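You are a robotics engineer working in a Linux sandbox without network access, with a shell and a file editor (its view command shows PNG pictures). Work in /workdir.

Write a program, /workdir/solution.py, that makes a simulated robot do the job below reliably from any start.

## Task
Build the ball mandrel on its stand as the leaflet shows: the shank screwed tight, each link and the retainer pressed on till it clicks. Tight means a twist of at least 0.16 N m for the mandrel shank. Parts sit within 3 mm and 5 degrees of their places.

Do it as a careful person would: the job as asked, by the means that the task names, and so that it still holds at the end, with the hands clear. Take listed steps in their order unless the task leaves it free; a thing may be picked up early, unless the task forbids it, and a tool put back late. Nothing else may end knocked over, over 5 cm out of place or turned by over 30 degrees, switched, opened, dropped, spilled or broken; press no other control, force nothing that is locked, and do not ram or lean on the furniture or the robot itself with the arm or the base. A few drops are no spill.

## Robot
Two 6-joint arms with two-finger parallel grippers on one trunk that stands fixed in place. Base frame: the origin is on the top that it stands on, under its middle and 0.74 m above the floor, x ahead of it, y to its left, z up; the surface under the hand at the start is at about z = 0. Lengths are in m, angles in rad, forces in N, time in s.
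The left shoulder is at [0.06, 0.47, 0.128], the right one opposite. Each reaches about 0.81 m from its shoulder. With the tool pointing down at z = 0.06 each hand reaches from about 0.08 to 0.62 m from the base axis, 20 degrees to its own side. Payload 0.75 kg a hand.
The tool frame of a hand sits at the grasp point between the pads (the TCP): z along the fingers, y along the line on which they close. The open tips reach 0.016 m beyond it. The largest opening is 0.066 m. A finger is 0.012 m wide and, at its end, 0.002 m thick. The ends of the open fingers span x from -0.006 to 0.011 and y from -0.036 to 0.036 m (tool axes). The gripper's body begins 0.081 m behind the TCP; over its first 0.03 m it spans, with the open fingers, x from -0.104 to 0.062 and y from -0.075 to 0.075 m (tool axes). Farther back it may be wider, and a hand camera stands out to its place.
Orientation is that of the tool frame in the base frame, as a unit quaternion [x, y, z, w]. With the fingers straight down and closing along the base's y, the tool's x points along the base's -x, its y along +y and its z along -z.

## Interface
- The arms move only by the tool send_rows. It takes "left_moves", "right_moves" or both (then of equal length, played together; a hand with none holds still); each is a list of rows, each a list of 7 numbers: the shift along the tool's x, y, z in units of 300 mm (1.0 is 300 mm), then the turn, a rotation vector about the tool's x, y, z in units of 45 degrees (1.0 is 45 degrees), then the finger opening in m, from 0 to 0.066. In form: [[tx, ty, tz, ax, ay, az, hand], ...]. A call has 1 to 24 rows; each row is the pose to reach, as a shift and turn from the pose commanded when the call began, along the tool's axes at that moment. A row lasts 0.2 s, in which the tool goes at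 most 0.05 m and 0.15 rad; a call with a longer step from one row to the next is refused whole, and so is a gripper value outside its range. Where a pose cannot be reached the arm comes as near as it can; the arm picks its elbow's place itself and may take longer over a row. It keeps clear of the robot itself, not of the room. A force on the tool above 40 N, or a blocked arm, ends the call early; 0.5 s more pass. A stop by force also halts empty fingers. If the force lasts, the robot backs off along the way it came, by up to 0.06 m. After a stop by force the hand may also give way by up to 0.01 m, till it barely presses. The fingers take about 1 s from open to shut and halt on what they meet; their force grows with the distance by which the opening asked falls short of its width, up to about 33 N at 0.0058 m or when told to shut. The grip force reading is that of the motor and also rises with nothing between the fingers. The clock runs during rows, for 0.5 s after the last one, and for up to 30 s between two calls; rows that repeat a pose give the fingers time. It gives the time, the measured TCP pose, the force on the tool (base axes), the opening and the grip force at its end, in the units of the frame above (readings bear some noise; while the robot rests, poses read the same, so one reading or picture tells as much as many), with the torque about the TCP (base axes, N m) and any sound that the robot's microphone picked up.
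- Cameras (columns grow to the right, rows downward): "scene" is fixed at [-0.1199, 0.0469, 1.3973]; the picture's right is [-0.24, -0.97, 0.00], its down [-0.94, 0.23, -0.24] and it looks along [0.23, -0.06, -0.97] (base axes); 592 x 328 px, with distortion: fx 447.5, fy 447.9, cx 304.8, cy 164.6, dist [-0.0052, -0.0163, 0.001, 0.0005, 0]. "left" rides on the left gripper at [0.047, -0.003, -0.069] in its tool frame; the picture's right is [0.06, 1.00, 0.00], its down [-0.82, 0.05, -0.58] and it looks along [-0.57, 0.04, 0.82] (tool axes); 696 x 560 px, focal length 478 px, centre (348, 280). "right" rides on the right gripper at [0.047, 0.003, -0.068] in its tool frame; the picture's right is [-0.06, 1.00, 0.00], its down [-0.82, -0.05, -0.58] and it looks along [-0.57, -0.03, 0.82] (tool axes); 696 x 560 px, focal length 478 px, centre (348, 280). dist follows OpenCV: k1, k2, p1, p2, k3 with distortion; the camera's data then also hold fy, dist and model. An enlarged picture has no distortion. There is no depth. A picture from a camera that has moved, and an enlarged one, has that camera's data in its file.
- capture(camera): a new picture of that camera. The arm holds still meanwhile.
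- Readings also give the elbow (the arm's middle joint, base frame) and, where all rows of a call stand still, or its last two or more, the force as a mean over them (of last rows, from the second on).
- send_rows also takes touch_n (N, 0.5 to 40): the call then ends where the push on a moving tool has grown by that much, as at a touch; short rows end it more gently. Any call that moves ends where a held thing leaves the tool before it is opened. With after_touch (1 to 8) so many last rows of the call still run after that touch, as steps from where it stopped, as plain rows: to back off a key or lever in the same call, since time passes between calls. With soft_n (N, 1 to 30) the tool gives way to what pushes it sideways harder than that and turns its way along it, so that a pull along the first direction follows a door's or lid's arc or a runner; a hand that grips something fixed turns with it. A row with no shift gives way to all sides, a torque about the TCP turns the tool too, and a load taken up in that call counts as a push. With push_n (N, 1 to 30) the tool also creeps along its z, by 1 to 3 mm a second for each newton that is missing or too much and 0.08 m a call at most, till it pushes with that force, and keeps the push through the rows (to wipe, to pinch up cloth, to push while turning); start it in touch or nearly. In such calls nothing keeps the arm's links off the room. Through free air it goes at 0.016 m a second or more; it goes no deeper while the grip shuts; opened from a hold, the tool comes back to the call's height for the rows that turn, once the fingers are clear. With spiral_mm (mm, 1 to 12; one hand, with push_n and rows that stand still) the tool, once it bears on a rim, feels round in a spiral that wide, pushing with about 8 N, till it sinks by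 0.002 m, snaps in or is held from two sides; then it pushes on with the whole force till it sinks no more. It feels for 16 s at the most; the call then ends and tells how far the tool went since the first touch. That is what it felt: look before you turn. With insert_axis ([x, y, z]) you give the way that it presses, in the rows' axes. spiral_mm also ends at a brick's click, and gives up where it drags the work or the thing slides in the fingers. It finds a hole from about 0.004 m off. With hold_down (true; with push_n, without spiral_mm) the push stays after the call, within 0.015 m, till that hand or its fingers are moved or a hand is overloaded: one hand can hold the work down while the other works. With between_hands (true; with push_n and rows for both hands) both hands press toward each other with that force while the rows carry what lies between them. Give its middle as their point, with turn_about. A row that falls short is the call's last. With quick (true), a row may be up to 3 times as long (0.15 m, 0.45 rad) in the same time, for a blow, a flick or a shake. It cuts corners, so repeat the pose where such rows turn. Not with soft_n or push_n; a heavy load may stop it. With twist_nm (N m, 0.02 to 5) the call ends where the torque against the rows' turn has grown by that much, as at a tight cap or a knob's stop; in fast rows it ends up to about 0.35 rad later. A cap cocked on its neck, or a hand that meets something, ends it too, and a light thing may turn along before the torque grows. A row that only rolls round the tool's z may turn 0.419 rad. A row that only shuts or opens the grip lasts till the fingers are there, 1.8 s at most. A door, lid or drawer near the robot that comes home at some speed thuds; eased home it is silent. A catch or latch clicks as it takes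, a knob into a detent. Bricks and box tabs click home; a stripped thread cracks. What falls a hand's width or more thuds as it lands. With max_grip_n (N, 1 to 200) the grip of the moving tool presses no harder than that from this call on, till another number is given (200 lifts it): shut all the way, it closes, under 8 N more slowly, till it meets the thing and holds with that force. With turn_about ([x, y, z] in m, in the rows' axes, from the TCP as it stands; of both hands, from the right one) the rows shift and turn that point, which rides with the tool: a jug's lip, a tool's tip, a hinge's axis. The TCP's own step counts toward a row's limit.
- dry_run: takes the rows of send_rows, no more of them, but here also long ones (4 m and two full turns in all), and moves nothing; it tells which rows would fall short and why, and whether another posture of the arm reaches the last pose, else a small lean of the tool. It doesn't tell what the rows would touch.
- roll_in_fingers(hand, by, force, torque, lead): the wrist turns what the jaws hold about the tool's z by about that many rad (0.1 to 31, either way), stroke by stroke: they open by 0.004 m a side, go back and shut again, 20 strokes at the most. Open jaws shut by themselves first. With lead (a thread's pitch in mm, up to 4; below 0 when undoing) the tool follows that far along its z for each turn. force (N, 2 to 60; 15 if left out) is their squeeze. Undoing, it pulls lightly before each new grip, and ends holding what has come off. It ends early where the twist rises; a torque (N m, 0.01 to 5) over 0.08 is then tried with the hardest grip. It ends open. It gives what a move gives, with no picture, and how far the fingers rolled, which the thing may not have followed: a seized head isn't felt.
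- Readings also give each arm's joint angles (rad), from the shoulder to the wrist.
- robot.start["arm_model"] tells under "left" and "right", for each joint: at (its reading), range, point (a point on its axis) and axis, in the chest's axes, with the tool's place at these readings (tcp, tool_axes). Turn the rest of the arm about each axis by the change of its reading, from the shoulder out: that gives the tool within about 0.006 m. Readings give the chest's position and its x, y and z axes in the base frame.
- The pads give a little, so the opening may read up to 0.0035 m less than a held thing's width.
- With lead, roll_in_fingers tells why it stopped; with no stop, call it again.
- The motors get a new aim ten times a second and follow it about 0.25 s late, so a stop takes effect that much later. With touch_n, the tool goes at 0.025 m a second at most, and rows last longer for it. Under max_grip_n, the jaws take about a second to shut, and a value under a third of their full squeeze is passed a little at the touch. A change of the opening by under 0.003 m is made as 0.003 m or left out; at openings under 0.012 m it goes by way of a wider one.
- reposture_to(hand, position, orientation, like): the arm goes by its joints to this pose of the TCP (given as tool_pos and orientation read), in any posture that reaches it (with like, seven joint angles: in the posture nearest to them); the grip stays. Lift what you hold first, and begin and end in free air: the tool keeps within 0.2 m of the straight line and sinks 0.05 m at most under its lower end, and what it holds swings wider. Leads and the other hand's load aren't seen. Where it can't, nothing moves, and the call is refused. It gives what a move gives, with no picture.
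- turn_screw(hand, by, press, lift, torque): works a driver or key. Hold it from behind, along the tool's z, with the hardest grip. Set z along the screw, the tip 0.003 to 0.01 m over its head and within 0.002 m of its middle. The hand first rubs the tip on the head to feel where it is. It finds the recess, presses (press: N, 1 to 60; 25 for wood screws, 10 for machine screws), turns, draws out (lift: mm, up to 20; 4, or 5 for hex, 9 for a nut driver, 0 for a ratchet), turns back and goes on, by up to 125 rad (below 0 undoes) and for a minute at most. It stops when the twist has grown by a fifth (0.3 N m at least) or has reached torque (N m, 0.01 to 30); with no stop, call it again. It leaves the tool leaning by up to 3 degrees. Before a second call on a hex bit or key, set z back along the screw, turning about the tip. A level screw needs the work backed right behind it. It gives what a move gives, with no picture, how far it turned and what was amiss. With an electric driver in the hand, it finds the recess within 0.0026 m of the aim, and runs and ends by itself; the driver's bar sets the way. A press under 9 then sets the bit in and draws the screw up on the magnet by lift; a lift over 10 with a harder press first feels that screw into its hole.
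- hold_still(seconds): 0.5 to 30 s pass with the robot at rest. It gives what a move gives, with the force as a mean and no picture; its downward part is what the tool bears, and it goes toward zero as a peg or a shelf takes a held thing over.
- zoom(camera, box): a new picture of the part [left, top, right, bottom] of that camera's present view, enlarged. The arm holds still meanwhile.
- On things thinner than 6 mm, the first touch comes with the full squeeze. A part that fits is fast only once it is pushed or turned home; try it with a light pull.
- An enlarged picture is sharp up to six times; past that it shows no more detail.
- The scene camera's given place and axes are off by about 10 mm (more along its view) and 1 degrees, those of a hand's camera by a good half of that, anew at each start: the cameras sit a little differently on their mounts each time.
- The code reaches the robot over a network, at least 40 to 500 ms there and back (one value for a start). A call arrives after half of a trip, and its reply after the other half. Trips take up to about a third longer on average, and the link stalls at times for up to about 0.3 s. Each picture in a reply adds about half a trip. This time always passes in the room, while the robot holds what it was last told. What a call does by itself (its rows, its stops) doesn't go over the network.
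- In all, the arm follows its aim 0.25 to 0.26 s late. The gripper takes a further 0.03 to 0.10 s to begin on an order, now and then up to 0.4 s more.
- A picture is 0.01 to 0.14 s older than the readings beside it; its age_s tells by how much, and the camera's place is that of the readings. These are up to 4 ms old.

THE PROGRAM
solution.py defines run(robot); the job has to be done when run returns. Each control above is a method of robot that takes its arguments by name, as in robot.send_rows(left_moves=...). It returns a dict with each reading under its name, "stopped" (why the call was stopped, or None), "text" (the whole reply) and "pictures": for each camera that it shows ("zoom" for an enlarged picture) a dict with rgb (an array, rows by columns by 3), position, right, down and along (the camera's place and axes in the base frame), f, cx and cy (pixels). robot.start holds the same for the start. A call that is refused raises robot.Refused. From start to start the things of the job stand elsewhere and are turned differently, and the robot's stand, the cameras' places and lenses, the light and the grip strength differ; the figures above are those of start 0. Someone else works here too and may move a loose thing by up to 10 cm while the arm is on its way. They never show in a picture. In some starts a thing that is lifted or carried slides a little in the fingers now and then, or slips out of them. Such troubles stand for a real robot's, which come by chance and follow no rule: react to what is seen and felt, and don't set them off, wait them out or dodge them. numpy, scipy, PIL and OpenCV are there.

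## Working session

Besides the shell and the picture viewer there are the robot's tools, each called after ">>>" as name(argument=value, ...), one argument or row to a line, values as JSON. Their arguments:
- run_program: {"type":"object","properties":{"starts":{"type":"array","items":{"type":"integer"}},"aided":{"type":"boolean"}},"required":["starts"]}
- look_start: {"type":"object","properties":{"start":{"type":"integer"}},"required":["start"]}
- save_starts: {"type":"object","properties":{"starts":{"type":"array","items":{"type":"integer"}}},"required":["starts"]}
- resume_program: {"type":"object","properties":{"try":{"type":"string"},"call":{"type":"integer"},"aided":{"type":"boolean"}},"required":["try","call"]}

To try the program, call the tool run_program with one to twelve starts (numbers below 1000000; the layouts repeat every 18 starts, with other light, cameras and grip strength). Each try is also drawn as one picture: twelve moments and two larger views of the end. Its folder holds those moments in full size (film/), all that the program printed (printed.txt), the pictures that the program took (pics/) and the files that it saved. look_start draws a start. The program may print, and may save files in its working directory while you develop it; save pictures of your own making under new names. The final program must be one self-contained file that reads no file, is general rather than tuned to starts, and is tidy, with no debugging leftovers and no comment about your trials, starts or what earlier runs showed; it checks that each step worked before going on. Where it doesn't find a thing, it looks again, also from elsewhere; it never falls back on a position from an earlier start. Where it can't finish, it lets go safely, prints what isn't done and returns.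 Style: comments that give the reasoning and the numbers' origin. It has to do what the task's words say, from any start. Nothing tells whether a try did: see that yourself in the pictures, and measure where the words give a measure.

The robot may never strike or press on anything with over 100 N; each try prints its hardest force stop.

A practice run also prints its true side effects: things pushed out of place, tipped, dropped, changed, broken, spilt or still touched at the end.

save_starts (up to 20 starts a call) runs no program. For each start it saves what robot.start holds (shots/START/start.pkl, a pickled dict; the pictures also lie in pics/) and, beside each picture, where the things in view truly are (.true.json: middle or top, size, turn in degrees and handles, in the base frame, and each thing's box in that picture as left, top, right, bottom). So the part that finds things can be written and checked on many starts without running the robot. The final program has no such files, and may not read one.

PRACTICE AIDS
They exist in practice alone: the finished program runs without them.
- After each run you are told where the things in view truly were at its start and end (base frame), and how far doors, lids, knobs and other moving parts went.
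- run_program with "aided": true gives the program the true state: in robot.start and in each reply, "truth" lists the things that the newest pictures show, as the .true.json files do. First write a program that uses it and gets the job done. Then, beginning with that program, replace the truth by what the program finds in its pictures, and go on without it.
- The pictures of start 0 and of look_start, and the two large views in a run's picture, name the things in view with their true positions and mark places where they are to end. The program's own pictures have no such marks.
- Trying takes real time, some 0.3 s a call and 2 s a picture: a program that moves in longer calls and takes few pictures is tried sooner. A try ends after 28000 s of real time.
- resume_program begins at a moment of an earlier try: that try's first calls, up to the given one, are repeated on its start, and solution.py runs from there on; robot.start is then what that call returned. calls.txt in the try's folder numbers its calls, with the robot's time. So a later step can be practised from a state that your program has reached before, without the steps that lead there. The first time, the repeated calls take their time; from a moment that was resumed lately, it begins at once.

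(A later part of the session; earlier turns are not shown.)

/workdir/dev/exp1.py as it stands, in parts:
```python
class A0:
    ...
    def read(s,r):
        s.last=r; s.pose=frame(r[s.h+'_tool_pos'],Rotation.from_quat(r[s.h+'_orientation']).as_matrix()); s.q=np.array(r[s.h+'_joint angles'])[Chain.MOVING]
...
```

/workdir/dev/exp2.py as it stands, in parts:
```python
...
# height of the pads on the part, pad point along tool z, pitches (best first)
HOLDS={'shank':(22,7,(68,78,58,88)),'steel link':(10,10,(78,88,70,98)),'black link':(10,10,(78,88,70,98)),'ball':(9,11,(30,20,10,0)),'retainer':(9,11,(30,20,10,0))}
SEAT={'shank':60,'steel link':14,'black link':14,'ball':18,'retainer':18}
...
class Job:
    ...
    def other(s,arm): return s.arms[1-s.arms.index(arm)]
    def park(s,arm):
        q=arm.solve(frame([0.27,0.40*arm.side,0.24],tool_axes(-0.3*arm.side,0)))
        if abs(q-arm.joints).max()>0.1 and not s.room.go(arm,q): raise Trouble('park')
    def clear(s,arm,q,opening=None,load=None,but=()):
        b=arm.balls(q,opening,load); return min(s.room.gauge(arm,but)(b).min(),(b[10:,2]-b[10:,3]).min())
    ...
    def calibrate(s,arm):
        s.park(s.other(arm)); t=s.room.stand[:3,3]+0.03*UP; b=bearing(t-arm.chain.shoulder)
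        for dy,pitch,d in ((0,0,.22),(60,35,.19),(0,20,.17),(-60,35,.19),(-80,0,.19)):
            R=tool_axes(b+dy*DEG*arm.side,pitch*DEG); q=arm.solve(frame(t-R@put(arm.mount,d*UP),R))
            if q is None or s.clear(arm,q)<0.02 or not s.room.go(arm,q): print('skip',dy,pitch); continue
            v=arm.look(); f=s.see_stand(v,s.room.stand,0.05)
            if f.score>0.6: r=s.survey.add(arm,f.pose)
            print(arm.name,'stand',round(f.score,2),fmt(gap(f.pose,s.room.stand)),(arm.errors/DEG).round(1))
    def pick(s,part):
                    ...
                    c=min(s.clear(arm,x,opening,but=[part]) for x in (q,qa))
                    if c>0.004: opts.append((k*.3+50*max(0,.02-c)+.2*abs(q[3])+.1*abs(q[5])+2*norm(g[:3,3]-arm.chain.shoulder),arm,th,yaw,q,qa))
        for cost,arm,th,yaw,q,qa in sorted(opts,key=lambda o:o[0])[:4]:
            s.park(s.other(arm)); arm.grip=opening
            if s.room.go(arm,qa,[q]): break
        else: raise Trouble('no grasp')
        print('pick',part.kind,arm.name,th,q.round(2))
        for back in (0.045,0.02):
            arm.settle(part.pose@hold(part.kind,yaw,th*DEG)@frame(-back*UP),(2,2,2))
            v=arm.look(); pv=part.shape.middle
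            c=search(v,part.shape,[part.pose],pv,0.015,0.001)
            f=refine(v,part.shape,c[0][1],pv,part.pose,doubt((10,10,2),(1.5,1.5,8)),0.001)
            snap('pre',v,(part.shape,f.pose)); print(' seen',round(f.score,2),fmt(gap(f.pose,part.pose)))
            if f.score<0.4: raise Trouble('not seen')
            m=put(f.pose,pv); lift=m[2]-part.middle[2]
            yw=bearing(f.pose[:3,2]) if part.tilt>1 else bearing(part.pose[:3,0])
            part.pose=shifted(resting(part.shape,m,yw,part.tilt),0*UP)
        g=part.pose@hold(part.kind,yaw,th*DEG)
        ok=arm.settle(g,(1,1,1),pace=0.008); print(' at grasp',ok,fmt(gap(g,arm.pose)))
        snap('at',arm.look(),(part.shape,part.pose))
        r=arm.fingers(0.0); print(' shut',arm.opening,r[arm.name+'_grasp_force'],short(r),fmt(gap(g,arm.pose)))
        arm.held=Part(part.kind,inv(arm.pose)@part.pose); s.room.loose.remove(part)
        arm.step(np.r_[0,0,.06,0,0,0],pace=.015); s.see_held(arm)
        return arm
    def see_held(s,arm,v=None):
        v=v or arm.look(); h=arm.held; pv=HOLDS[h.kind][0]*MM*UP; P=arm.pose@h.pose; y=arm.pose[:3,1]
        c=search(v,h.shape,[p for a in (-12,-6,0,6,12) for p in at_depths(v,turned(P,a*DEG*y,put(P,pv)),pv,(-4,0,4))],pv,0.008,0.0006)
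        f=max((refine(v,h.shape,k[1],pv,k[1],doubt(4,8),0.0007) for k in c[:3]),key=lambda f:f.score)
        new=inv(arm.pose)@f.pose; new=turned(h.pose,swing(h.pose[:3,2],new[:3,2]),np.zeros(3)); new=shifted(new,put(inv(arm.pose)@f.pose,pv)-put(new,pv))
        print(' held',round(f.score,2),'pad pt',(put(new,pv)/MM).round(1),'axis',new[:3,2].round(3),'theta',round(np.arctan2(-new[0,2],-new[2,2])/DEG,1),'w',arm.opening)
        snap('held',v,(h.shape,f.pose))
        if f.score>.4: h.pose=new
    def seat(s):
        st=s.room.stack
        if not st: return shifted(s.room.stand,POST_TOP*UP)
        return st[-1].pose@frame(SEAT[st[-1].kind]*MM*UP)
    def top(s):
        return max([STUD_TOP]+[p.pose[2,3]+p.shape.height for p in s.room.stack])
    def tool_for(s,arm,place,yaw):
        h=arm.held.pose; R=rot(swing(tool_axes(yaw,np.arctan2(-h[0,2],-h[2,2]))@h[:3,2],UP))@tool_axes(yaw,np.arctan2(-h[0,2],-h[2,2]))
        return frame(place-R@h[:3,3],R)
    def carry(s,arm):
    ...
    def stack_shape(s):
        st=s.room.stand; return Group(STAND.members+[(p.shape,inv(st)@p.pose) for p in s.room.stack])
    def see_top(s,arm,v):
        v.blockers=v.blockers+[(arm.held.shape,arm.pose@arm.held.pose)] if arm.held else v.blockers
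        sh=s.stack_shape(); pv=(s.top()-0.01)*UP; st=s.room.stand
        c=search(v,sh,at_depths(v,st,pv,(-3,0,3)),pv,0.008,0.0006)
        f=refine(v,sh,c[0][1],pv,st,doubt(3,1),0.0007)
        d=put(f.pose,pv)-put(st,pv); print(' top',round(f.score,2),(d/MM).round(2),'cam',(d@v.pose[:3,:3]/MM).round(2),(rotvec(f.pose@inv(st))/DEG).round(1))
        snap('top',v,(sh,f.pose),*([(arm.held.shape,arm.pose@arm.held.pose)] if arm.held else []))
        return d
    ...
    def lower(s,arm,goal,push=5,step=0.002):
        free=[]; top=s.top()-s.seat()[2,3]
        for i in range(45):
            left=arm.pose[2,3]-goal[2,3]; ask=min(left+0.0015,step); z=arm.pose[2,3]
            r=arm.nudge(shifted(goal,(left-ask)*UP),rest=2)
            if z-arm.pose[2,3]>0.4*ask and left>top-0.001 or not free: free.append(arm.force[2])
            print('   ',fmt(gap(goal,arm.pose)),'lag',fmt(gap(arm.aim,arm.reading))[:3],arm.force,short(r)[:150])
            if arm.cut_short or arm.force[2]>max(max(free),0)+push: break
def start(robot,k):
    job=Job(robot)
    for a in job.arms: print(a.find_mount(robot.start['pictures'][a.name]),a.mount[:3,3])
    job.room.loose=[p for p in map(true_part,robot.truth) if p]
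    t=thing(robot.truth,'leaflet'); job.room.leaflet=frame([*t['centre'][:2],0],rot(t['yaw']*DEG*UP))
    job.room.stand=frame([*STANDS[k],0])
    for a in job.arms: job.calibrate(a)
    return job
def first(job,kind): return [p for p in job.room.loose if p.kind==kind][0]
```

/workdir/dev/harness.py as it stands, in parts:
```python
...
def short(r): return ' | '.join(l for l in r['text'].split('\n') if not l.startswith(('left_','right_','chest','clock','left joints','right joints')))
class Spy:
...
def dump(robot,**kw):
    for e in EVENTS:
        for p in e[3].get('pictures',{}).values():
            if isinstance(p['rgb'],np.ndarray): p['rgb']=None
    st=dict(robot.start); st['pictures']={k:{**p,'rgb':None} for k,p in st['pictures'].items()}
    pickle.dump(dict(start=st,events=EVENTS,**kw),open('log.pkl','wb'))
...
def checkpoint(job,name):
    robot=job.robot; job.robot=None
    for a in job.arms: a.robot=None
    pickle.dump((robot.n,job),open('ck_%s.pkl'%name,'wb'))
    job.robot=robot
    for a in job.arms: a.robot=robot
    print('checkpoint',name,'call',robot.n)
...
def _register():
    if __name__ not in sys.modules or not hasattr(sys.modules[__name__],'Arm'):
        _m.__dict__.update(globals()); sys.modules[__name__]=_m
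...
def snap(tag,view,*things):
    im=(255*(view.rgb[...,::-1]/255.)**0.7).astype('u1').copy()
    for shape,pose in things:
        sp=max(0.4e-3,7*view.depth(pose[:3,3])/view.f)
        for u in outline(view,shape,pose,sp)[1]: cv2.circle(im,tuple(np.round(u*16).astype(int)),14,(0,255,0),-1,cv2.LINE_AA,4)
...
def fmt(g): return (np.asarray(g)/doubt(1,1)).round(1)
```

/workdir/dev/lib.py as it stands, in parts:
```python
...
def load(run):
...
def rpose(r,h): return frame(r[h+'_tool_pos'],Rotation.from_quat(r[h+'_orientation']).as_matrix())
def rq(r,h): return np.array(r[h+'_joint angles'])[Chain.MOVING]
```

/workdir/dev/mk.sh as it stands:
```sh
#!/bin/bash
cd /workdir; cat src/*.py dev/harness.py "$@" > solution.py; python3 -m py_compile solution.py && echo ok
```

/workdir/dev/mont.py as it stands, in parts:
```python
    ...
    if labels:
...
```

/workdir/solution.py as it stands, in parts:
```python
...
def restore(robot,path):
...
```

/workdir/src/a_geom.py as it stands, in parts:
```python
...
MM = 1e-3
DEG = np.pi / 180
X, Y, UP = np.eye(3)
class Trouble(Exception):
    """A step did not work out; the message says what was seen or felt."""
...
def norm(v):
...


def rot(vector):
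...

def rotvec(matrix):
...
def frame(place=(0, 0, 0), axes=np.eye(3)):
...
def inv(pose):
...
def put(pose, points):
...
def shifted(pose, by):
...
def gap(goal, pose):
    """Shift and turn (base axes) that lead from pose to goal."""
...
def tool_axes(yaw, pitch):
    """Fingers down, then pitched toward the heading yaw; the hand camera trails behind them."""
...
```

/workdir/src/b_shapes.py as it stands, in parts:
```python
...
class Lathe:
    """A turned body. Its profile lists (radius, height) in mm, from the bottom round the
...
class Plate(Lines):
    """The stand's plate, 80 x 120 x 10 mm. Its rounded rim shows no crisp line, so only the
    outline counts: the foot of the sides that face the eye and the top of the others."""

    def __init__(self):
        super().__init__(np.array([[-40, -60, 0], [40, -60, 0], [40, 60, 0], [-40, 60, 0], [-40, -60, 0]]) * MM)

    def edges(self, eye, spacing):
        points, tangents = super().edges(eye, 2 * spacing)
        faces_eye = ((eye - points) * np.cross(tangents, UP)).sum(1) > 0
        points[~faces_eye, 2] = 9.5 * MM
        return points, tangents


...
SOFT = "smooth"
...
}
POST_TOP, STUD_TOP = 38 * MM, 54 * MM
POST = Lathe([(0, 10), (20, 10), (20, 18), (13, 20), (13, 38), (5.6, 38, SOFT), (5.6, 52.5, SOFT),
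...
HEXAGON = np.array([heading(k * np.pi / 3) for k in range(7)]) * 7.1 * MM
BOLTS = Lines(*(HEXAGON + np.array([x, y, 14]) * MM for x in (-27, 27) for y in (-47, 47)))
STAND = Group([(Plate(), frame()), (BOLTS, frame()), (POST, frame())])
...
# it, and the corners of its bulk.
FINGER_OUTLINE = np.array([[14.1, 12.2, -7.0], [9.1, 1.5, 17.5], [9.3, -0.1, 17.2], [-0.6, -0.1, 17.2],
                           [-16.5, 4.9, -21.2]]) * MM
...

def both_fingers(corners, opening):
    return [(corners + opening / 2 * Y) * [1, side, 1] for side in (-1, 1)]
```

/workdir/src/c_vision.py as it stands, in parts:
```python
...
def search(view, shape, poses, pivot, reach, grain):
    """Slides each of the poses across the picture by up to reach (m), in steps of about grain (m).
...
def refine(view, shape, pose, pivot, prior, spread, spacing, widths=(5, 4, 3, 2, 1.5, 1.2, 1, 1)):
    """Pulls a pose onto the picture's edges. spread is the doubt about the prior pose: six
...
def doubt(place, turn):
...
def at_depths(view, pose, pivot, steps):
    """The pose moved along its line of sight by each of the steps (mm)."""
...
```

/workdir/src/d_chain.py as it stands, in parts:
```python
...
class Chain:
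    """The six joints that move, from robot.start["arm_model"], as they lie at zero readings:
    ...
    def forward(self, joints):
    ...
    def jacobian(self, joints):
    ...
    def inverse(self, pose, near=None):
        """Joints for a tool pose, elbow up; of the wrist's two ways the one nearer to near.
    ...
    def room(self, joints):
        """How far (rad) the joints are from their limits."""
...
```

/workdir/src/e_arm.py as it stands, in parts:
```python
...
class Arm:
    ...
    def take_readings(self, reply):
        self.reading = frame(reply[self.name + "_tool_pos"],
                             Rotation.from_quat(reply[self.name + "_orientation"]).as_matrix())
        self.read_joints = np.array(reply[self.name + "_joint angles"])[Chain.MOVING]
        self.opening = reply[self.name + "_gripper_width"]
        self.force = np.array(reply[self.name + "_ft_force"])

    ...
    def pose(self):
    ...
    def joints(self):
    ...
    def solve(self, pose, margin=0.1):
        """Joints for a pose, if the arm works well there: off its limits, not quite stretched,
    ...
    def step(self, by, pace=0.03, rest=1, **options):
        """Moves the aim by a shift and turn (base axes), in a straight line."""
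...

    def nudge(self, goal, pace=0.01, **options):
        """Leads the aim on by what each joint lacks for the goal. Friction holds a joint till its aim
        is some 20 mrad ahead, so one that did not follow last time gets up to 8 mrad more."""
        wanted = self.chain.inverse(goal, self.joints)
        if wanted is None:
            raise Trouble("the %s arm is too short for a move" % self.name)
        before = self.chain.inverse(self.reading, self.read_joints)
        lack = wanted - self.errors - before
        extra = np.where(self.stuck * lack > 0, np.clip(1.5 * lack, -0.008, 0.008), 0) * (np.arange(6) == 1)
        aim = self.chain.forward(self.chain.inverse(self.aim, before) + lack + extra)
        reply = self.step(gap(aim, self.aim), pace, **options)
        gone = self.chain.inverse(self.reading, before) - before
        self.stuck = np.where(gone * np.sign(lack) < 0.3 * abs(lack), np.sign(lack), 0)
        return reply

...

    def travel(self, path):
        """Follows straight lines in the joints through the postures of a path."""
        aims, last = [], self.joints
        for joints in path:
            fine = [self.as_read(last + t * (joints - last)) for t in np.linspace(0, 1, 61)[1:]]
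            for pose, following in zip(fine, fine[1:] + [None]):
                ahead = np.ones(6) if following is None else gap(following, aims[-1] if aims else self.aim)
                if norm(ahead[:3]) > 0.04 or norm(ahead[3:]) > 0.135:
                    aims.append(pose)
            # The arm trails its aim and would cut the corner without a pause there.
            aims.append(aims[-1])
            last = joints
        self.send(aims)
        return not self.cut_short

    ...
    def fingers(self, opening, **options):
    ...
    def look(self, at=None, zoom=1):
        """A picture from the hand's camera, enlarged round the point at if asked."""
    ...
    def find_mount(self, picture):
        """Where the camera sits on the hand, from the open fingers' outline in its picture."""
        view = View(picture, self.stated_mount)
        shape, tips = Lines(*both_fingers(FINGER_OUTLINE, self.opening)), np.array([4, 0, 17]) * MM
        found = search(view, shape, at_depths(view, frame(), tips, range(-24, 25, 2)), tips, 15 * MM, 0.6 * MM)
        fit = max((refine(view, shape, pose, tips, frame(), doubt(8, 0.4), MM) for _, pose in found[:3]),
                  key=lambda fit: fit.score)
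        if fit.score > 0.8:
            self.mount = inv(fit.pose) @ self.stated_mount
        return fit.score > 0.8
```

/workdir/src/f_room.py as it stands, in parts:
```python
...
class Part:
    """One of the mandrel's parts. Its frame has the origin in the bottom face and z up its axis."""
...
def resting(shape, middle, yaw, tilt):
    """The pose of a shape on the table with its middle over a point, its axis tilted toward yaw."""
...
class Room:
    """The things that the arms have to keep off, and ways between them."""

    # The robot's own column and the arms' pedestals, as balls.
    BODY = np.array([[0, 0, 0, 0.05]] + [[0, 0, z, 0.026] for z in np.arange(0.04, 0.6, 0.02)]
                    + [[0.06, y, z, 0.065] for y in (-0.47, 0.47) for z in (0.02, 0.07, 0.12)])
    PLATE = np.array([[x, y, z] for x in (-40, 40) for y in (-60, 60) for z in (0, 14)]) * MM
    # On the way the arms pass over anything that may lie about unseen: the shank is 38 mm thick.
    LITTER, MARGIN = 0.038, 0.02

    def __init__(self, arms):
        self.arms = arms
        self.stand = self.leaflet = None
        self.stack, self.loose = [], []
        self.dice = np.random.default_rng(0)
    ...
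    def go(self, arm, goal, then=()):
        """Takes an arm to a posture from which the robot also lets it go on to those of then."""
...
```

View /workdir/tmp/a.png

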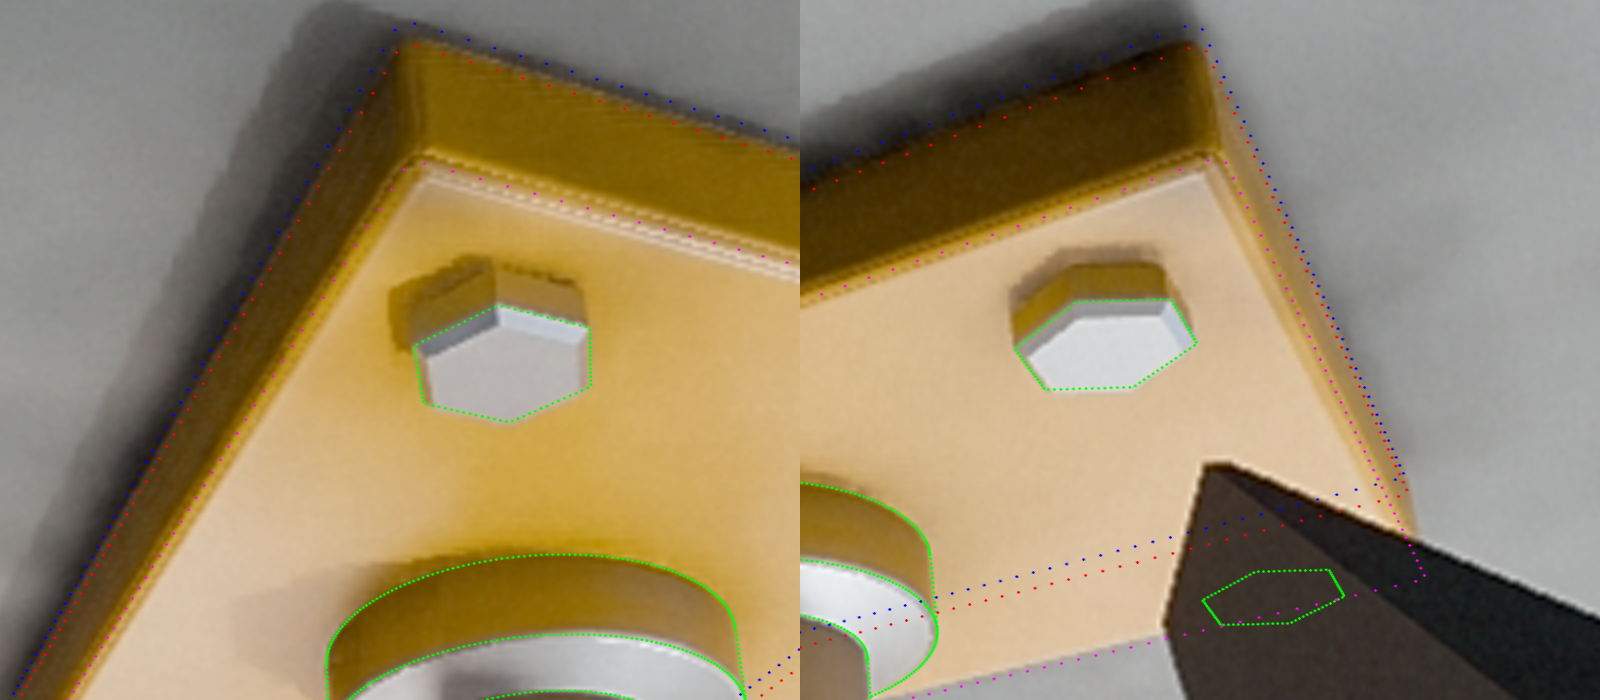

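```bash
cd /workdir && python3 - <<'E'
s=open('src/b_shapes.py').read()
s=s.replace('''    """The stand's plate, 80 x 120 x 10 mm. Its rounded rim shows no crisp line, so only the
    outline counts: the foot of the sides that face the eye and the top of the others."""''','''    """The stand's plate, 80 x 120 x 12 mm. Its rounded rims show no crisp line, so only the
    outline counts: 1 mm over the foot of the sides that face the eye, 1 mm under the top of the others."""''')
s=s.replace('[[-40, -60, 0], [40, -60, 0], [40, 60, 0], [-40, 60, 0], [-40, -60, 0]]','[[-40, -60, 1], [40, -60, 1], [40, 60, 1], [-40, 60, 1], [-40, -60, 1]]')
s=s.replace('points[~faces_eye, 2] = 9.5 * MM','points[~faces_eye, 2] = 11.2 * MM')
a=s.index('POST_TOP, STUD_TOP'); b=s.index('HEXAGON')
s=s[:a]+'''POST_TOP, STUD_TOP = 40 * MM, 56 * MM
THREAD = [(6 if k % 2 else 4.9, 40 + 0.96 * k, SOFT) for k in range(14)]
POST = Lathe([(0, 12), (20, 12), (20, 20), (13, 22), (13, 40)] + THREAD + [(4.9, 53.5), (4.9, 56), (0, 56)])
'''+s[b:]
s=s.replace('np.array([x, y, 14]) * MM','np.array([x, y, 16]) * MM')
a=s.index('FINGER_OUTLINE ='); b=s.index('def both_fingers')
s=s[:a]+'''FINGER_OUTLINE = np.array([[13.5, 12.2, -8.3], [8.5, 1.5, 16.2], [8.7, -0.1, 15.9], [-1.2, -0.1, 15.9],
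                           [-17.1, 4.9, -22.5]]) * MM
FINGER_BULK = np.array([[9, -0.3, 16.5], [9, 1.9, 16.5], [-1.6, -0.3, 16.5], [-1.6, 1.9, 16.5],
                        [24, 5, -55], [23, 32, -55], [-31, 8, -55], [-28, 32, -55]]) * MM


'''+s[b:]
open('src/b_shapes.py','w').write(s)
s=open('src/e_arm.py').read().replace("np.array([4, 0, 17]) * MM","np.array([4, 0, 16]) * MM"); open('src/e_arm.py','w').write(s)
s=open('src/f_room.py').read().replace("for z in (0, 14)]","for z in (0, 17)]"); open('src/f_room.py','w').write(s)
E
cat > dev/an6.py <<'E'
from lib import *
def series(runs,h):
    out=[]; aim=None
    for run,upto in runs:
        D=pickle.load(open(glob.glob(f'/workdir/runs/{run}*')[0]+'/log.pkl','rb'))
        if aim is None: ch=Chain(D['start']['arm_model'][h],frame(D['start']['chest position'])); aim=rpose(D['start'],h)
        for n,name,kw,r in D['events']:
            if n>upto: break
            if name=='send_rows' and h+'_moves' in kw:
                w=np.array(kw[h+'_moves'][-1]); aim=aim@frame(w[:3]*.3,rot(w[3:6]*np.pi/4)); q=rq(r,h)
                out.append((n,len(kw[h+'_moves']),ch.inverse(aim,q),q,r))
                if r['stopped'] or 'out of reach' in r['text'] or 'push_n' in kw: aim=rpose(r,h)
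    return out
if __name__=='__main__':
    S=series(eval(sys.argv[1]),sys.argv[2]); a,b=int(sys.argv[3]),int(sys.argv[4]); last=None
    for n,k,qa,q,r in S:
        if a<=n<=b and last is not None: print(n,k,' '.join('|%4d%4d%4d'%(round((qa-last[0])[j]*1e3),round((q-last[1])[j]*1e3),round((qa-q)[j]*1e3)) for j in range(6)),r.get(sys.argv[2]+'_mean force',''))
        last=(qa,q)
E
python3 dev/an6.py "[('007',56),('009',999)]" right 59 98
```

```text
59 3 |   6   7   6 |  23  28   1 |  -5  -5 -10 |  22  18  25 |  -3   0   1 | -11   2  -4 
60 2 |   0   0   6 |  -4   0  -3 |   0  -2  -8 |   3   9  19 |  -2   0  -1 | -12 -10  -6 
61 2 |   0   0   6 | -14   0 -17 |   2   0  -5 |  -6   0  13 |  -4  -7   2 |  -1  -9   1 
62 2 |  -1   2   3 | -14   0 -32 |   4   2  -4 |  -4  -2  12 |   2   0   4 |   5   2   4 
63 2 |  -3   0   0 |  -3  -3 -32 |  -2   5 -10 |  -4  -2   9 |   5   0  10 |   5   1   8 
64 2 |  -3   0  -2 |  -6  -2 -37 |  -3   0 -14 |   0   0   9 |   1   4   7 |   1   4   5 
65 2 |  -2  -2  -3 |  -1  -5 -32 |  -4   0 -18 |  -2  -3  10 |  -1   0   6 |  -1   2   2 
66 2 |  -1   0  -3 |   2  -2 -29 |  -1   0 -19 |   2   0  13 |  -3  -4   7 |  -4  -7   5 
67 2 |   0  -3  -1 |  14  -2 -13 |  -2   0 -21 |   2   0  14 |   3   0  10 |   4   0   8 
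68 2 |   3   0   2 |  15   0   2 |  -3  -4 -20 |   2   0  16 |   2   2  10 |   4   7   5 
70 3 |  -9  -4  -3 | -21   0 -20 |  63  49  -6 |   4   3  17 |   4   2  12 | -38 -35   3 
71 3 |  -8  -6  -5 | -25  -9 -36 |   8   0   3 |   3   0  20 |   4   7   9 |  -1   1   1 
72 2 |   0  -4  -1 |  -8  -7 -36 |   6   7   2 |   1   4  17 |  -3   2   4 |  -3   0  -2 
73 2 |   2   0   0 |  -1  -8 -29 |   1   9  -6 |   0   0  17 |  -4  -4   4 |  -3  -3  -2 
74 2 |   2   0   2 |   7   0 -22 |  -8   0 -14 |  -2   0  16 |  -2  -3   5 |   1   0   0 
75 2 |   2   2   2 |  17  -2  -4 | -10  -5 -19 |  -1   0  15 |   3   0   8 |   2   0   1 
76 2 |   1   3   1 |  17   7   6 |  -4  -9 -14 |  -1   0  14 |   4   1  11 |   0   0   2 
77 2 |  -2   0  -2 |   1   2   6 |   5   0 -10 |  -2   0  12 |   1   2  10 |   1   3   0 
78 2 |  -2   0  -4 |   0   5   0 |   5   0  -4 |  -2  -2  12 |   0   4   6 |  -1   0  -1 
79 2 |  -2  -3  -3 |  -9   0  -9 |   6   2  -1 |   0   0  12 |  -4   0   2 |  -2  -3   0 
81 4 |  22  15   3 |  30  17   4 | -55 -37 -18 |   5   0  17 | -14 -14   2 |  31  21  10 [-8.85, -9.37, -3.12]
82 3 |   3   4   2 |  16  16   5 | -20 -19 -19 |   8   5  20 |   1   0   3 |   7  10   7 [-9.41, -9.6, -2.78]
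83 3 |   1   3   0 |   5   5   5 |  -3  -4 -18 |   2   2  20 |  -1  -4   6 |  -5   0   2 [-9.08, -9.33, -2.78]
84 3 |  -2   0  -2 |   4   9   0 |   0  -7 -11 |  -1   0  19 |   2   2   7 |  -9  -3  -4 [-10.08, -9.09, -3.09]
85 3 |  -3   0  -4 |  -2   0  -2 |  11  -1   1 |   1   0  20 |  -1   0   5 | -10  -7  -7 [-5.75, -5.24, -2.69]
86 3 |  -2  -1  -6 |  -3   0  -4 |  10   3   8 |   1   2  19 |   0   0   5 |  -4  -7  -4 [1.12, 1.45, -2.71]
87 3 |  -1  -2  -5 |  -6   2 -13 |  11   9  10 |   1   0  19 |  -5   0   1 |  -1  -4  -1 [3.23, 3.19, -3.71]
88 3 |   0   0  -5 |   4   0  -8 |  -4  10  -4 |  -3   0  17 |  -2  -9   8 |   2   0   1 [-2.89, -2.75, -4.52]
89 3 |   0   0  -4 |  18   3   6 | -12   0 -15 |  -1   0  16 |   4   0  12 |  -6  -3  -2 [-6.65, -6.88, -2.08]
90 3 |   1  -2  -1 |   7   7   6 |  -7 -10 -12 |   1   0  16 |   0  11   1 |  -4   0  -7 [-10.46, -11.32, 0.61]
91 3 |   2   0   1 |   2   0   8 |   1  -2  -9 |  -1   1  15 |  -7   1  -8 |  -6   0 -12 [-11.57, -13.99, 2.41]
92 3 |   2   0   3 |   0   0   8 |   4   0  -5 |  -1   0  13 | -10  -1 -17 |  -5   7 -25 [0.9, -6.57, 4.54]
93 3 |   2   2   3 |  -2   0   5 |   5   2  -2 |  -2   2   9 | -10  -4 -23 | -13   2 -40 [0.61, -8.4, 6.45]
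95 2 |   0   2   1 |   0   0   5 |   0   0  -2 |   0   2   7 |   0 -24   1 |   0 -39  -1 [-4.23, -6.91, 2.7]
97 4 |-104-102  -1 |  -5   4  -4 | -66 -65  -3 | -43 -35  -1 | 112 106   7 |  37  32   4 
```

```bash
cd /workdir && python3 - <<'E'
s=open('src/e_arm.py').read()
a=s.index('    def nudge(self'); b=s.index('    def travel(self, path):')
s=s[:a]+'''    def nudge(self, goal, slack=0.0, pace=0.01, **options):
        """Leads the aim on by what each joint lacks for the goal. Shoulder and elbow have much friction
        and move in jerks: they are left alone for small errors (slack: m of height), which the
        other joints make up for, and get a larger lead while they don't follow."""
        wanted = self.chain.inverse(goal, self.joints)
        if wanted is None:
            raise Trouble("the %s arm is too short for a move" % self.name)
        before = self.chain.inverse(self.reading, self.read_joints)
        lack = wanted - self.errors - before
        used = abs(lack) >= [0, slack / 0.5, 0.01, 0, 0, 0]
        slopes = self.chain.jacobian(wanted) / doubt((0.3, 0.3, 0.5 + slack / MM), (0.7, 0.7, 1.5))[:, None]
        lack[used], lack[~used] = np.linalg.lstsq(slopes[:, used], slopes @ lack, rcond=0.02)[0], 0
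        if used.all():
            lack = wanted - self.errors - before
        extra = np.where(self.stuck * lack > 0, np.clip(lack, -0.006, 0.006), 0) * [0, 1, 0, 0, 0, 0]
        lead = lack - 0.25 * np.clip(lack, -0.02, 0.02) + extra
        reply = self.step(gap(self.chain.forward(self.chain.inverse(self.aim, before) + lead), self.aim), pace,
                          **options)
        gone = self.chain.inverse(self.reading, before) - before
        self.stuck = np.where(gone * np.sign(lack) < 0.3 * abs(lack), np.sign(lack), 0)
        return reply

    def settle(self, goal, level=1.0, height=1.5, tries=12, pace=0.01):
        """Creeps up on a pose till it is within so many mm of it, sideways and in height."""
        for attempt in range(tries + 1):
            miss = gap(goal, self.pose)
            if norm(miss[:2]) < level * MM and abs(miss[2]) < height * MM and norm(miss[3:5]) < 1.2 * DEG:
                return True
            if attempt < tries:
                self.nudge(goal, 0.7 * height * MM, pace)
                if self.cut_short:
                    break
        return False

'''+s[b:]
s=s.replace('''        self.force = np.array(reply[self.name + "_ft_force"])''','''        self.force = np.array(reply.get(self.name + "_mean force", reply[self.name + "_ft_force"]))''')
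open('src/e_arm.py','w').write(s)

s=open('dev/exp2.py').read()
s=s.replace("'shank':(22,7,","'shank':(19,8,")
s=s.replace("@frame(-back*UP),(2,2,2))","@frame(-back*UP),3,3)").replace("arm.settle(g,(1,1,1),pace=0.008)","arm.settle(g,1,1,pace=0.008)")
s=s.replace("part.pose=shifted(resting(part.shape,m,yw,part.tilt),0*UP)","part.pose=resting(part.shape,m,yw,part.tilt)")
a=s.index('    def see_top'); b=s.index('def start(robot')
s=s[:a]+'''    def see_top(s,arm,v,d0=np.zeros(3)):
        v.blockers=v.blockers+[(arm.held.shape,arm.pose@arm.held.pose)] if arm.held else v.blockers
        sh=s.stack_shape(); pv=(s.top()-0.01)*UP; st=s.room.stand
        c=search(v,sh,at_depths(v,st,pv,(-3,0,3)),pv,0.005,0.0006)
        f=refine(v,sh,c[0][1],pv,st,doubt(2,.7),0.0007)
        d=put(f.pose,pv)-put(st,pv); print(' top',round(f.score,2),(d/MM).round(2),'cam',(d@v.pose[:3,:3]/MM).round(2),(rotvec(f.pose@inv(st))/DEG).round(1))
        snap('top',v,(sh,f.pose),*([(arm.held.shape,arm.pose@arm.held.pose)] if arm.held else []))
        return d if f.score>.5 else d0
    def align(s,arm,yaw):
        d=np.zeros(3); seat=s.seat()[:3,3]
        for h,tol in ((0.007,2),(0.003,.6)):
            g=s.tool_for(arm,np.r_[seat[:2],s.top()+h]+d,yaw); n=s.robot.n
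            ok=arm.settle(g,tol,2,pace=.008); print(' hover',h,ok,s.robot.n-n,fmt(gap(g,arm.pose)))
            v=arm.look(); s.see_held(arm,v); d=s.see_top(arm,v,d)
        g=s.tool_for(arm,np.r_[seat[:2],s.top()+h]+d,yaw); n=s.robot.n; ok=arm.settle(g,.6,2); print(' hover',h,ok,s.robot.n-n,fmt(gap(g,arm.pose)))
        return s.tool_for(arm,seat+d,yaw)
    def lower(s,arm,goal,push=4,step=0.003):
        free=[0]; top=s.top()-s.seat()[2,3]
        for i in range(30):
            left=arm.pose[2,3]-goal[2,3]; ask=min(left+0.002,step); z=arm.pose[2,3]
            r=arm.nudge(shifted(goal,(left-ask)*UP),rest=2)
            if z-arm.pose[2,3]>0.4*ask and left>top-0.001: free.append(arm.force[2])
            print('   ',fmt(gap(goal,arm.pose)),'lag',fmt(gap(arm.aim,arm.reading))[:3],arm.force.round(1),short(r)[:150])
            if arm.cut_short or arm.force[2]>max(free)+push: break
    def place(s,arm):
        kind=arm.held.kind; yaw=s.carry(arm); g=s.align(arm,yaw); s.yaw=yaw; s.g=g; checkpoint(s,'aligned_%d'%len(s.room.stack))
        s.lower(arm,g); v=arm.look(); s.see_held(arm,v); s.see_top(arm,v)
        print('part',fmt(gap(arm.pose@arm.held.pose,s.seat())))
        r=arm.fingers(arm.opening+0.016); print(short(r),fmt(gap(g,arm.pose))); s.see_held(arm); print('part',fmt(gap(arm.pose@arm.held.pose,s.seat())))
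        P=arm.pose@arm.held.pose; arm.held=None
        arm.step(np.r_[-0.05*arm.pose[:3,2],0,0,0]); v=arm.look(); s.see_top(arm,v); part=Part(kind,s.seat()); s.see_part(v,part,P)
        s.room.stack.append(part); checkpoint(s,'released_%d'%len(s.room.stack))
    def see_part(s,v,part,P=None):
        pv=part.shape.middle; v.blockers=v.blockers+[(p.shape,p.pose) for p in s.room.stack if p is not part]
        P=part.pose if P is None else shifted(part.pose,(P[2,3]-part.pose[2,3])*UP)
        c=search(v,part.shape,at_depths(v,P,pv,(-4,0,4)),pv,0.01,0.0007); f=refine(v,part.shape,c[0][1],pv,P,doubt(5,5),0.0008)
        print(' part on stack',round(f.score,2),fmt(gap(f.pose,part.pose)),f.pose[:3,2].round(3)); snap('part',v,(part.shape,f.pose)); return f.pose
    def from_above(s,arm,part,h,opening,spin=0):
        """vertical tool, tips at height h on the part"""
        opts=[]
        for yaw in np.arange(-180,180,10)*DEG:
            g=frame(part.pose[:3,3]+(h+0.016)*UP,tool_axes(yaw,0)); q=arm.solve(g); qa=arm.solve(shifted(g,(part.shape.height-h+.015)*UP))
            if q is None or qa is None: continue
            c=min(s.clear(arm,x,opening,but=s.room.stack) for x in (q,qa))
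            if c>0.005: opts.append((abs(q[5]-spin)+50*max(0,.02-c),yaw,q,qa))
        for cost,yaw,q,qa in sorted(opts,key=lambda o:o[0])[:4]:
            arm.grip=opening
            if s.room.go(arm,qa,[q]): break
        else: raise Trouble('above')
        g=frame(part.pose[:3,3]+(h+0.016)*UP,tool_axes(yaw,0)); arm.settle(shifted(g,(part.shape.height-h+.008)*UP),2,3)
        P=s.see_part(arm.look(),part); g=frame(put(P,h*UP)+0.016*UP,tool_axes(yaw,0))
        print('above',arm.settle(shifted(g,.008*UP),1,3,pace=.008),fmt(gap(g,arm.pose)))
        P=s.see_part(arm.look(),part,P); g=frame(put(P,h*UP)+0.016*UP,tool_axes(yaw,0))
        print('down',arm.settle(g,.6,1.5),fmt(gap(g,arm.pose)),arm.joints.round(2)); return g
'''+s[b:]
open('dev/exp2.py','w').write(s)
E
cat > dev/run2.py <<'E'
def run(robot):
    robot=Spy(robot); _register()
    try:
        job=start(robot,0); checkpoint(job,'cal')
        arm=job.pick(first(job,'shank')); checkpoint(job,'picked')
        job.place(arm); part=job.room.stack[-1]
        part.pose=shifted(part.pose,.008*UP)
        g=job.from_above(arm,part,0.045,0.056); checkpoint(job,'above')
        for i in range(3):
            r=robot.roll_in_fingers(hand=arm.name,by=12 if i==0 else 31,force=20,torque=0.25,lead=2); arm.take_readings(r); print(short(r),fmt(gap(g,arm.pose)),r[arm.name+'_ft_torque'],arm.opening,arm.joints.round(2))
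            job.see_part(arm.look(),part); print([t for t in robot.truth if 'shank' in t['name']])
            if 'tight' in r['text'] or 'twist' in r['text']: break
    finally: dump(robot)
E
dev/mk.sh dev/exp2.py dev/run2.py
```

```text
ok
```

>>> run_program(
  starts=[0],
  aided=true,
)

```text
start 0: the program crashed; ended at 96 s after 70 calls; force stops 0; side effects: none; picture: runs/010_start0/film.png
truly, at the start (base frame, m): mandrel ball middle [0.378, 0.243, 0.009], turned 76.0 degrees; mandrel ball middle [0.248, 0.221, 0.009], turned -169.0 degrees; mandrel ball middle [0.172, 0.333, 0.009], turned -177.0 degrees; mandrel shank middle [0.141, 0.006, 0.019], turned 127.0 degrees; steel mandrel link middle [0.39, -0.117, 0.01], turned -103.0 degrees; black mandrel link middle [0.383, -0.007, 0.01], turned -112.0 degrees; blue ball retainer middle [0.127, -0.337, 0.009], turned -135.0 degrees; leaflet middle [0.633, 0.098, 0.133], turned -95.0 degrees
truly, at the end (base frame, m): mandrel ball middle [0.378, 0.243, 0.009], turned 76.0 degrees; mandrel ball middle [0.248, 0.221, 0.009], turned -169.0 degrees; mandrel ball middle [0.172, 0.333, 0.009], turned -177.0 degrees; mandrel shank middle [0.288, 0.028, 0.091], turned 173.0 degrees; steel mandrel link middle [0.39, -0.117, 0.01], turned -103.0 degrees; black mandrel link middle [0.383, -0.007, 0.01], turned -112.0 degrees; leaflet middle [0.633, 0.098, 0.133], turned -95.0 degrees
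 0.86 [-0.6 -0.1 -0.  -0.3 -0.1 -0.1] [ 0.1  0.3 -0.2 -4.1 -1.9 -2. ]
right stand 0.78 [-6.  -6.9 -0.8 -0.3  2.4 -1.2] [ 1.   0.2 -0.2 -2.  -1.3  0. ]
right stand 0.79 [ 2.2 -1.  -0.3 -0.3 -0.4  0.1] [ 1.2  0.   0.1 -2.1 -1.4  0.5]
right stand 0.82 [-1.3 -0.3  0.1  0.3  0.1 -0.1] [ 1.2  0.2 -0.1 -2.1 -1.3  0.4]
right stand 0.82 [-3.7  0.9  1.2  0.5  0.6 -0.3] [ 1.   0.5 -0.5 -2.3 -1.4 -0. ]
right stand 0.86 [-0.3  0.3 -0.2  0.3 -0.1  0. ] [ 1.   0.5 -0.5 -2.3 -1.4 -0. ]
checkpoint cal call 34
pick shank right 68 [ 1.48  0.72  1.21 -0.25  1.51 -0.68]
 seen 0.73 [ 6.1 -0.3 -1.1  0.1  0.   0.5]
 seen 0.71 [-0.2 -0.1 -0.9 -0.  -0.  -0.1]
 at grasp True [ 0.   0.5  0.6  0.3 -0.  -0. ]
 shut 0.0378 33.9  [ 0.2  0.2  0.6  0.1 -0.1  0.1]
 held 0.76 pad pt [ 3.1 -0.1  9. ] axis [-0.99  -0.004 -0.142] theta 81.9 w 0.0376
checkpoint picked call 53
carry -10 [ 1.51  0.97  1.16 -1.39  1.59  2.13]
 hover 0.007 True 2 [-0.2  0.2 -1.2 -0.1 -0.2  0.2]
 held 0.81 pad pt [2.9 0.1 9.1] axis [-0.973 -0.008  0.229] theta 103.2 w 0.0372
 top 0.33 [ 0.34 -0.73  3.92] cam [-0.44  3.31  2.22] [-1.1  1.   0. ]
 hover 0.003 True 3 [-0.1 -0.2 -0.6  0.   0.2  0. ]
 held 0.75 pad pt [2.8 0.2 9.6] axis [-0.97  -0.004  0.241] theta 104.0 w 0.0372
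 top 0.45 [-0.63 -0.65 -0.51] cam [-0.78  0.07 -0.68] [-0.8 -0.9 -0. ]
 hover 0.003 True 1 [-0.5  0.3 -1.1 -0.1 -0.3  0.2]
checkpoint aligned_0 call 64
    [ -0.1   0.7 -20.3  -0.2  -0.    0.3] lag [-1.9  0.4 -2.9] [-1.2 -7.2  4.3] 
 held 0.74 pad pt [2.8 0.2 9.7] axis [-0.97  -0.003  0.242] theta 104.0 w 0.0372
 top 0.48 [-0.52 -0.82 -0.45] cam [-0.92  0.02 -0.53] [-0.7 -1.  -0. ]
part [  1.3  -0.8  20.6   0.2   0.  -10.6]
 [  0.5  -0.1 -21.4  -0.5   0.6  -0. ]
 held 0.28 pad pt [ 1.4  0.1 11.4] axis [-0.934  0.034  0.356] theta 110.9 w 0.0532
part [  1.    0.1  21.6   0.5  -0.6 -10.2]
 top 0.51 [-0.3  -1.22 -1.21] cam [-1.35 -0.68 -0.87] [-0.5  2.  -0. ]
 part on stack 0.25 [-2.2 -0.9 12.7 -0.4  5.1  0. ] [0.088 0.007 0.996]
checkpoint released_1 call 70
Traceback (most recent call last):
  File "solution.py", line 1070, in run
    g=job.from_above(arm,part,0.045,0.056); checkpoint(job,'above')
  File "solution.py", line 1048, in from_above
    else: raise Trouble('above')
          ^^^^^^^^^^^^^^^^^^^^^^
<run_path>.Trouble: above
```

```bash
cd /workdir && cat > dev/off.py <<'E'
import sys; sys.path.insert(0,'/workdir/dev')
from mont import mont
import glob
exec(compile(open('/workdir/solution.py').read(),'solution.py','exec'))
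class R0: n=0
def ck(run,name): return restore(R0(),glob.glob(f'/workdir/runs/{run}*')[0]+f'/ck_{name}.pkl')
E
python3 - <<'E'
exec(open('/workdir/dev/off.py').read())
job=ck('010','released_1'); arm=job.arms[1]; part=job.room.stack[-1]; part.pose=shifted(part.pose,.008*UP)
for yaw in np.arange(-180,180,30)*DEG:
    g=frame(part.pose[:3,3]+(.045+0.016)*UP,tool_axes(yaw,0)); q=arm.solve(g); qa=arm.solve(shifted(g,(part.shape.height-.045+.015)*UP))
    print(round(yaw/DEG),q,qa, None if q is None or qa is None else [job.clear(arm,x,.056,but=job.room.stack) for x in (q,qa)])
print(arm.chain.inverse(shifted(g,(part.shape.height-.045+.015)*UP)))
E
tail -8 runs/010_start0/calls.txt
```

```text
-180 [ 1.1322  0.7672  0.783   0.      1.5914 -2.0093] None None
-150 [ 1.1322  0.7672  0.783   0.      1.5914 -2.5329] None None
-120 None None None
-90 [1.1322 0.7672 0.783  0.     1.5914 2.703 ] None None
-60 [1.1322 0.7672 0.783  0.     1.5914 2.1794] None None
-30 [1.1322 0.7672 0.783  0.     1.5914 1.6558] None None
0 [1.1322 0.7672 0.783  0.     1.5914 1.1322] None None
30 [1.1322 0.7672 0.783  0.     1.5914 0.6086] None None
60 [1.1322 0.7672 0.783  0.     1.5914 0.085 ] None None
90 [ 1.1322  0.7672  0.783   0.      1.5914 -0.4385] None None
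120 [ 1.1322  0.7672  0.783   0.      1.5914 -0.9621] None None
150 [ 1.1322  0.7672  0.783   0.      1.5914 -1.4857] None None
[ 1.1322  0.8349  0.4606  0.      1.8461 -1.4857]
63 88.3 s capture
64 90.0 s send_rows
65 91.4 s send_rows
66 91.6 s capture
67 93.5 s send_rows
68 93.7 s capture
69 95.3 s send_rows
70 95.5 s capture
```

```bash
cd /workdir && python3 - <<'E'
s=open('dev/exp2.py').read()
s=s.replace("'shank':(19,8,","'shank':(34,8,")
s=s.replace("((0,0,.22),(60,35,.19),(0,20,.17),(-60,35,.19),(-80,0,.19))","((0,0,.22),(85,40,.19),(0,20,.17),(-85,40,.19),(-80,0,.19))")
s=s.replace("free=[0]; top","free=[]; top")
s=s.replace('''            if z-arm.pose[2,3]>0.4*ask and left>top-0.001: free.append(arm.force[2])''','''            if arm.joints[1]-q[1]>0.001 and (arm.pose[2,3]-goal[2,3]>top or not free): free.append(arm.force[2])''')
s=s.replace("ask=min(left+0.002,step); z=arm.pose[2,3]","ask=min(left+0.002,step); q=arm.joints")
s=s.replace("if arm.cut_short or arm.force[2]>max(free)+push: break","if arm.cut_short or left<-0.001 or arm.force[2]>max(free or [12])+push: break")
s=s.replace('''    def from_above(s,arm,part,h,opening,spin=0):
        """vertical tool, tips at height h on the part"""
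        opts=[]''','''    def from_above(s,part,h,opening,spin=0):
        """vertical tool, tips at height h on the part"""
        opts=[]; arm=min(s.arms,key=lambda a:norm(a.chain.shoulder-part.middle)); s.park(s.other(arm))''')
s=s.replace("arm.joints.round(2)); return g","arm.joints.round(2)); return arm,g")
open('dev/exp2.py','w').write(s)
s=open('dev/run2.py').read().replace("g=job.from_above(arm,part,","arm,g=job.from_above(part,"); open('dev/run2.py','w').write(s)
E
dev/mk.sh dev/exp2.py dev/run2.py
```

```text
ok
```

>>> run_program(
  starts=[0],
  aided=true,
)

```text
start 0: the program ran to its end; ended at 155 s after 114 calls; force stops 0; side effects: none; picture: runs/011_start0/film.png
truly, at the start (base frame, m): mandrel ball middle [0.378, 0.243, 0.009], turned 76.0 degrees; mandrel ball middle [0.248, 0.221, 0.009], turned -169.0 degrees; mandrel ball middle [0.172, 0.333, 0.009], turned -177.0 degrees; mandrel shank middle [0.141, 0.006, 0.019], turned 127.0 degrees; steel mandrel link middle [0.39, -0.117, 0.01], turned -103.0 degrees; black mandrel link middle [0.383, -0.007, 0.01], turned -112.0 degrees; blue ball retainer middle [0.127, -0.337, 0.009], turned -135.0 degrees; leaflet middle [0.633, 0.098, 0.133], turned -95.0 degrees
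truly, at the end (base frame, m): mandrel ball middle [0.378, 0.243, 0.009], turned 76.0 degrees; mandrel ball middle [0.248, 0.221, 0.009], turned -169.0 degrees; mandrel ball middle [0.172, 0.333, 0.009], turned -177.0 degrees; mandrel shank middle [0.36, -0.008, 0.044], turned -72.0 degrees; steel mandrel link middle [0.39, -0.117, 0.01], turned -103.0 degrees; black mandrel link middle [0.401, 0.0, 0.01], turned -26.0 degrees; blue ball retainer middle [0.127, -0.337, 0.009], turned -135.0 degrees; leaflet middle [0.633, 0.098, 0.133], turned -95.0 degrees
p 0.63 [-0.11 -0.91 -0.9 ] cam [ 0.6  -0.74 -0.86] [-0.  -1.7 -0. ]
 hover 0.003 False 12 [-0.9 -0.8 -0.1 -0.1 -0.1  0.3]
checkpoint aligned_0 call 76
    [ -0.8   0.6 -17.    0.2  -0.    0. ] lag [2.8 0.7 3.9] [-6.7 -5.4 -2.4] 
    [ -0.8   0.8 -16.    0.1  -0.1  -0.3] lag [2.3 1.4 2.8] [-7.5 -6.8 -1.2] 
    [ -0.9   0.7 -15.8  -0.1  -0.3  -0.2] lag [1.7 2.1 0.8] [-5.3 -5.8  1. ] 
    [ -1.2   0.4 -15.8   0.2  -0.7  -0. ] lag [ 0.8  2.4 -3.5] [ -8.5 -11.6   5. ] 
 held 0.66 pad pt [5.  0.2 7.6] axis [-0.927  0.001 -0.375] theta 68.0 w 0.0372
 top 0.48 [-4.22  3.81 -3.52] cam [ 0.8  -4.8   4.59] [-0.8  1.5  0. ]
part [  2.1  -1.2  15.3   0.7   0.4 129.5]
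 [ -1.5  -0.9 -15.7  -0.6   0.3  -0.3]
 held 0.33 pad pt [-3.  -1.3  9.9] axis [-0.965 -0.022 -0.261] theta 74.9 w 0.0532
part [  3.3   0.5  14.9   0.1  -1.1 129.7]
 top 0.45 [-1.06  0.36 -0.01] cam [ 0.62 -0.27  0.9 ] [ 0.   0.2 -0. ]
 part on stack 0.35 [ 8.3  5.8 22.2 -1.   0.9 -0. ] [0.016 0.017 1.   ]
checkpoint released_1 call 85
 part on stack 0.17 [-5.7  5.8 -3.9  3.1  1.   0. ] [ 0.017 -0.054  0.998]
above True [ 0.3  0.3 -8.6  0.2 -0.1  0.1]
 part on stack 0.13 [ -2.5   4.9 -15.9   5.4   5.1  -0. ] [ 0.088 -0.095  0.992]
down False [ 0.6  0.1 -1.1 -0.  -0.1  0.1] [1.08 0.54 1.23 0.   1.37 0.03]
checkpoint above call 108
fingers rolled: 0.0 | strokes: 0 | stopped: the jaws are shut, and hold nothing [ 0.5 -1.  -2.2 -0.2 -0.2  0.1] [-0.16, -0.01, 0.05] 0.0 [ 1.08  0.54  1.23 -0.    1.38  0.03]
 part on stack 0.23 [-18.2   9.1   0.2   4.2   5.7  -0. ] [ 0.1   -0.073  0.992]
[{'name': 'mandrel shank', 'centre': [0.36, -0.008, 0.044], 'size': [0.038, 0.038, 0.088], 'yaw': -72.0, 'tilt': 0, 'foot_top_z': [0.0, 0.088]}]
fingers rolled: 0.0 | strokes: 0 | stopped: the jaws are shut, and hold nothing [ 0.1 -0.7 -3.  -0.2 -0.1  0.1] [-0.14, -0.05, 0.02] 0.0 [ 1.08  0.54  1.23 -0.    1.38  0.03]
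 part on stack 0.2 [-17.8   1.5   0.9  -1.5   5.7   0. ] [0.099 0.027 0.995]
[{'name': 'mandrel shank', 'centre': [0.36, -0.008, 0.044], 'size': [0.038, 0.038, 0.088], 'yaw': -72.0, 'tilt': 0, 'foot_top_z': [0.0, 0.088]}]
fingers rolled: 0.0 | strokes: 0 | stopped: the jaws are shut, and hold nothing [ 0.3 -0.6 -3.8 -0.1 -0.   0.1] [-0.14, -0.06, 0.01] 0.0 [ 1.08  0.54  1.23 -0.    1.38  0.03]
 part on stack 0.19 [-18.    2.4  -0.6   0.3   5.8  -0. ] [ 0.102 -0.005  0.995]
[{'name': 'mandrel shank', 'centre': [0.36, -0.008, 0.044], 'size': [0.038, 0.038, 0.088], 'yaw': -72.0, 'tilt': 0, 'foot_top_z': [0.0, 0.088]}]
```

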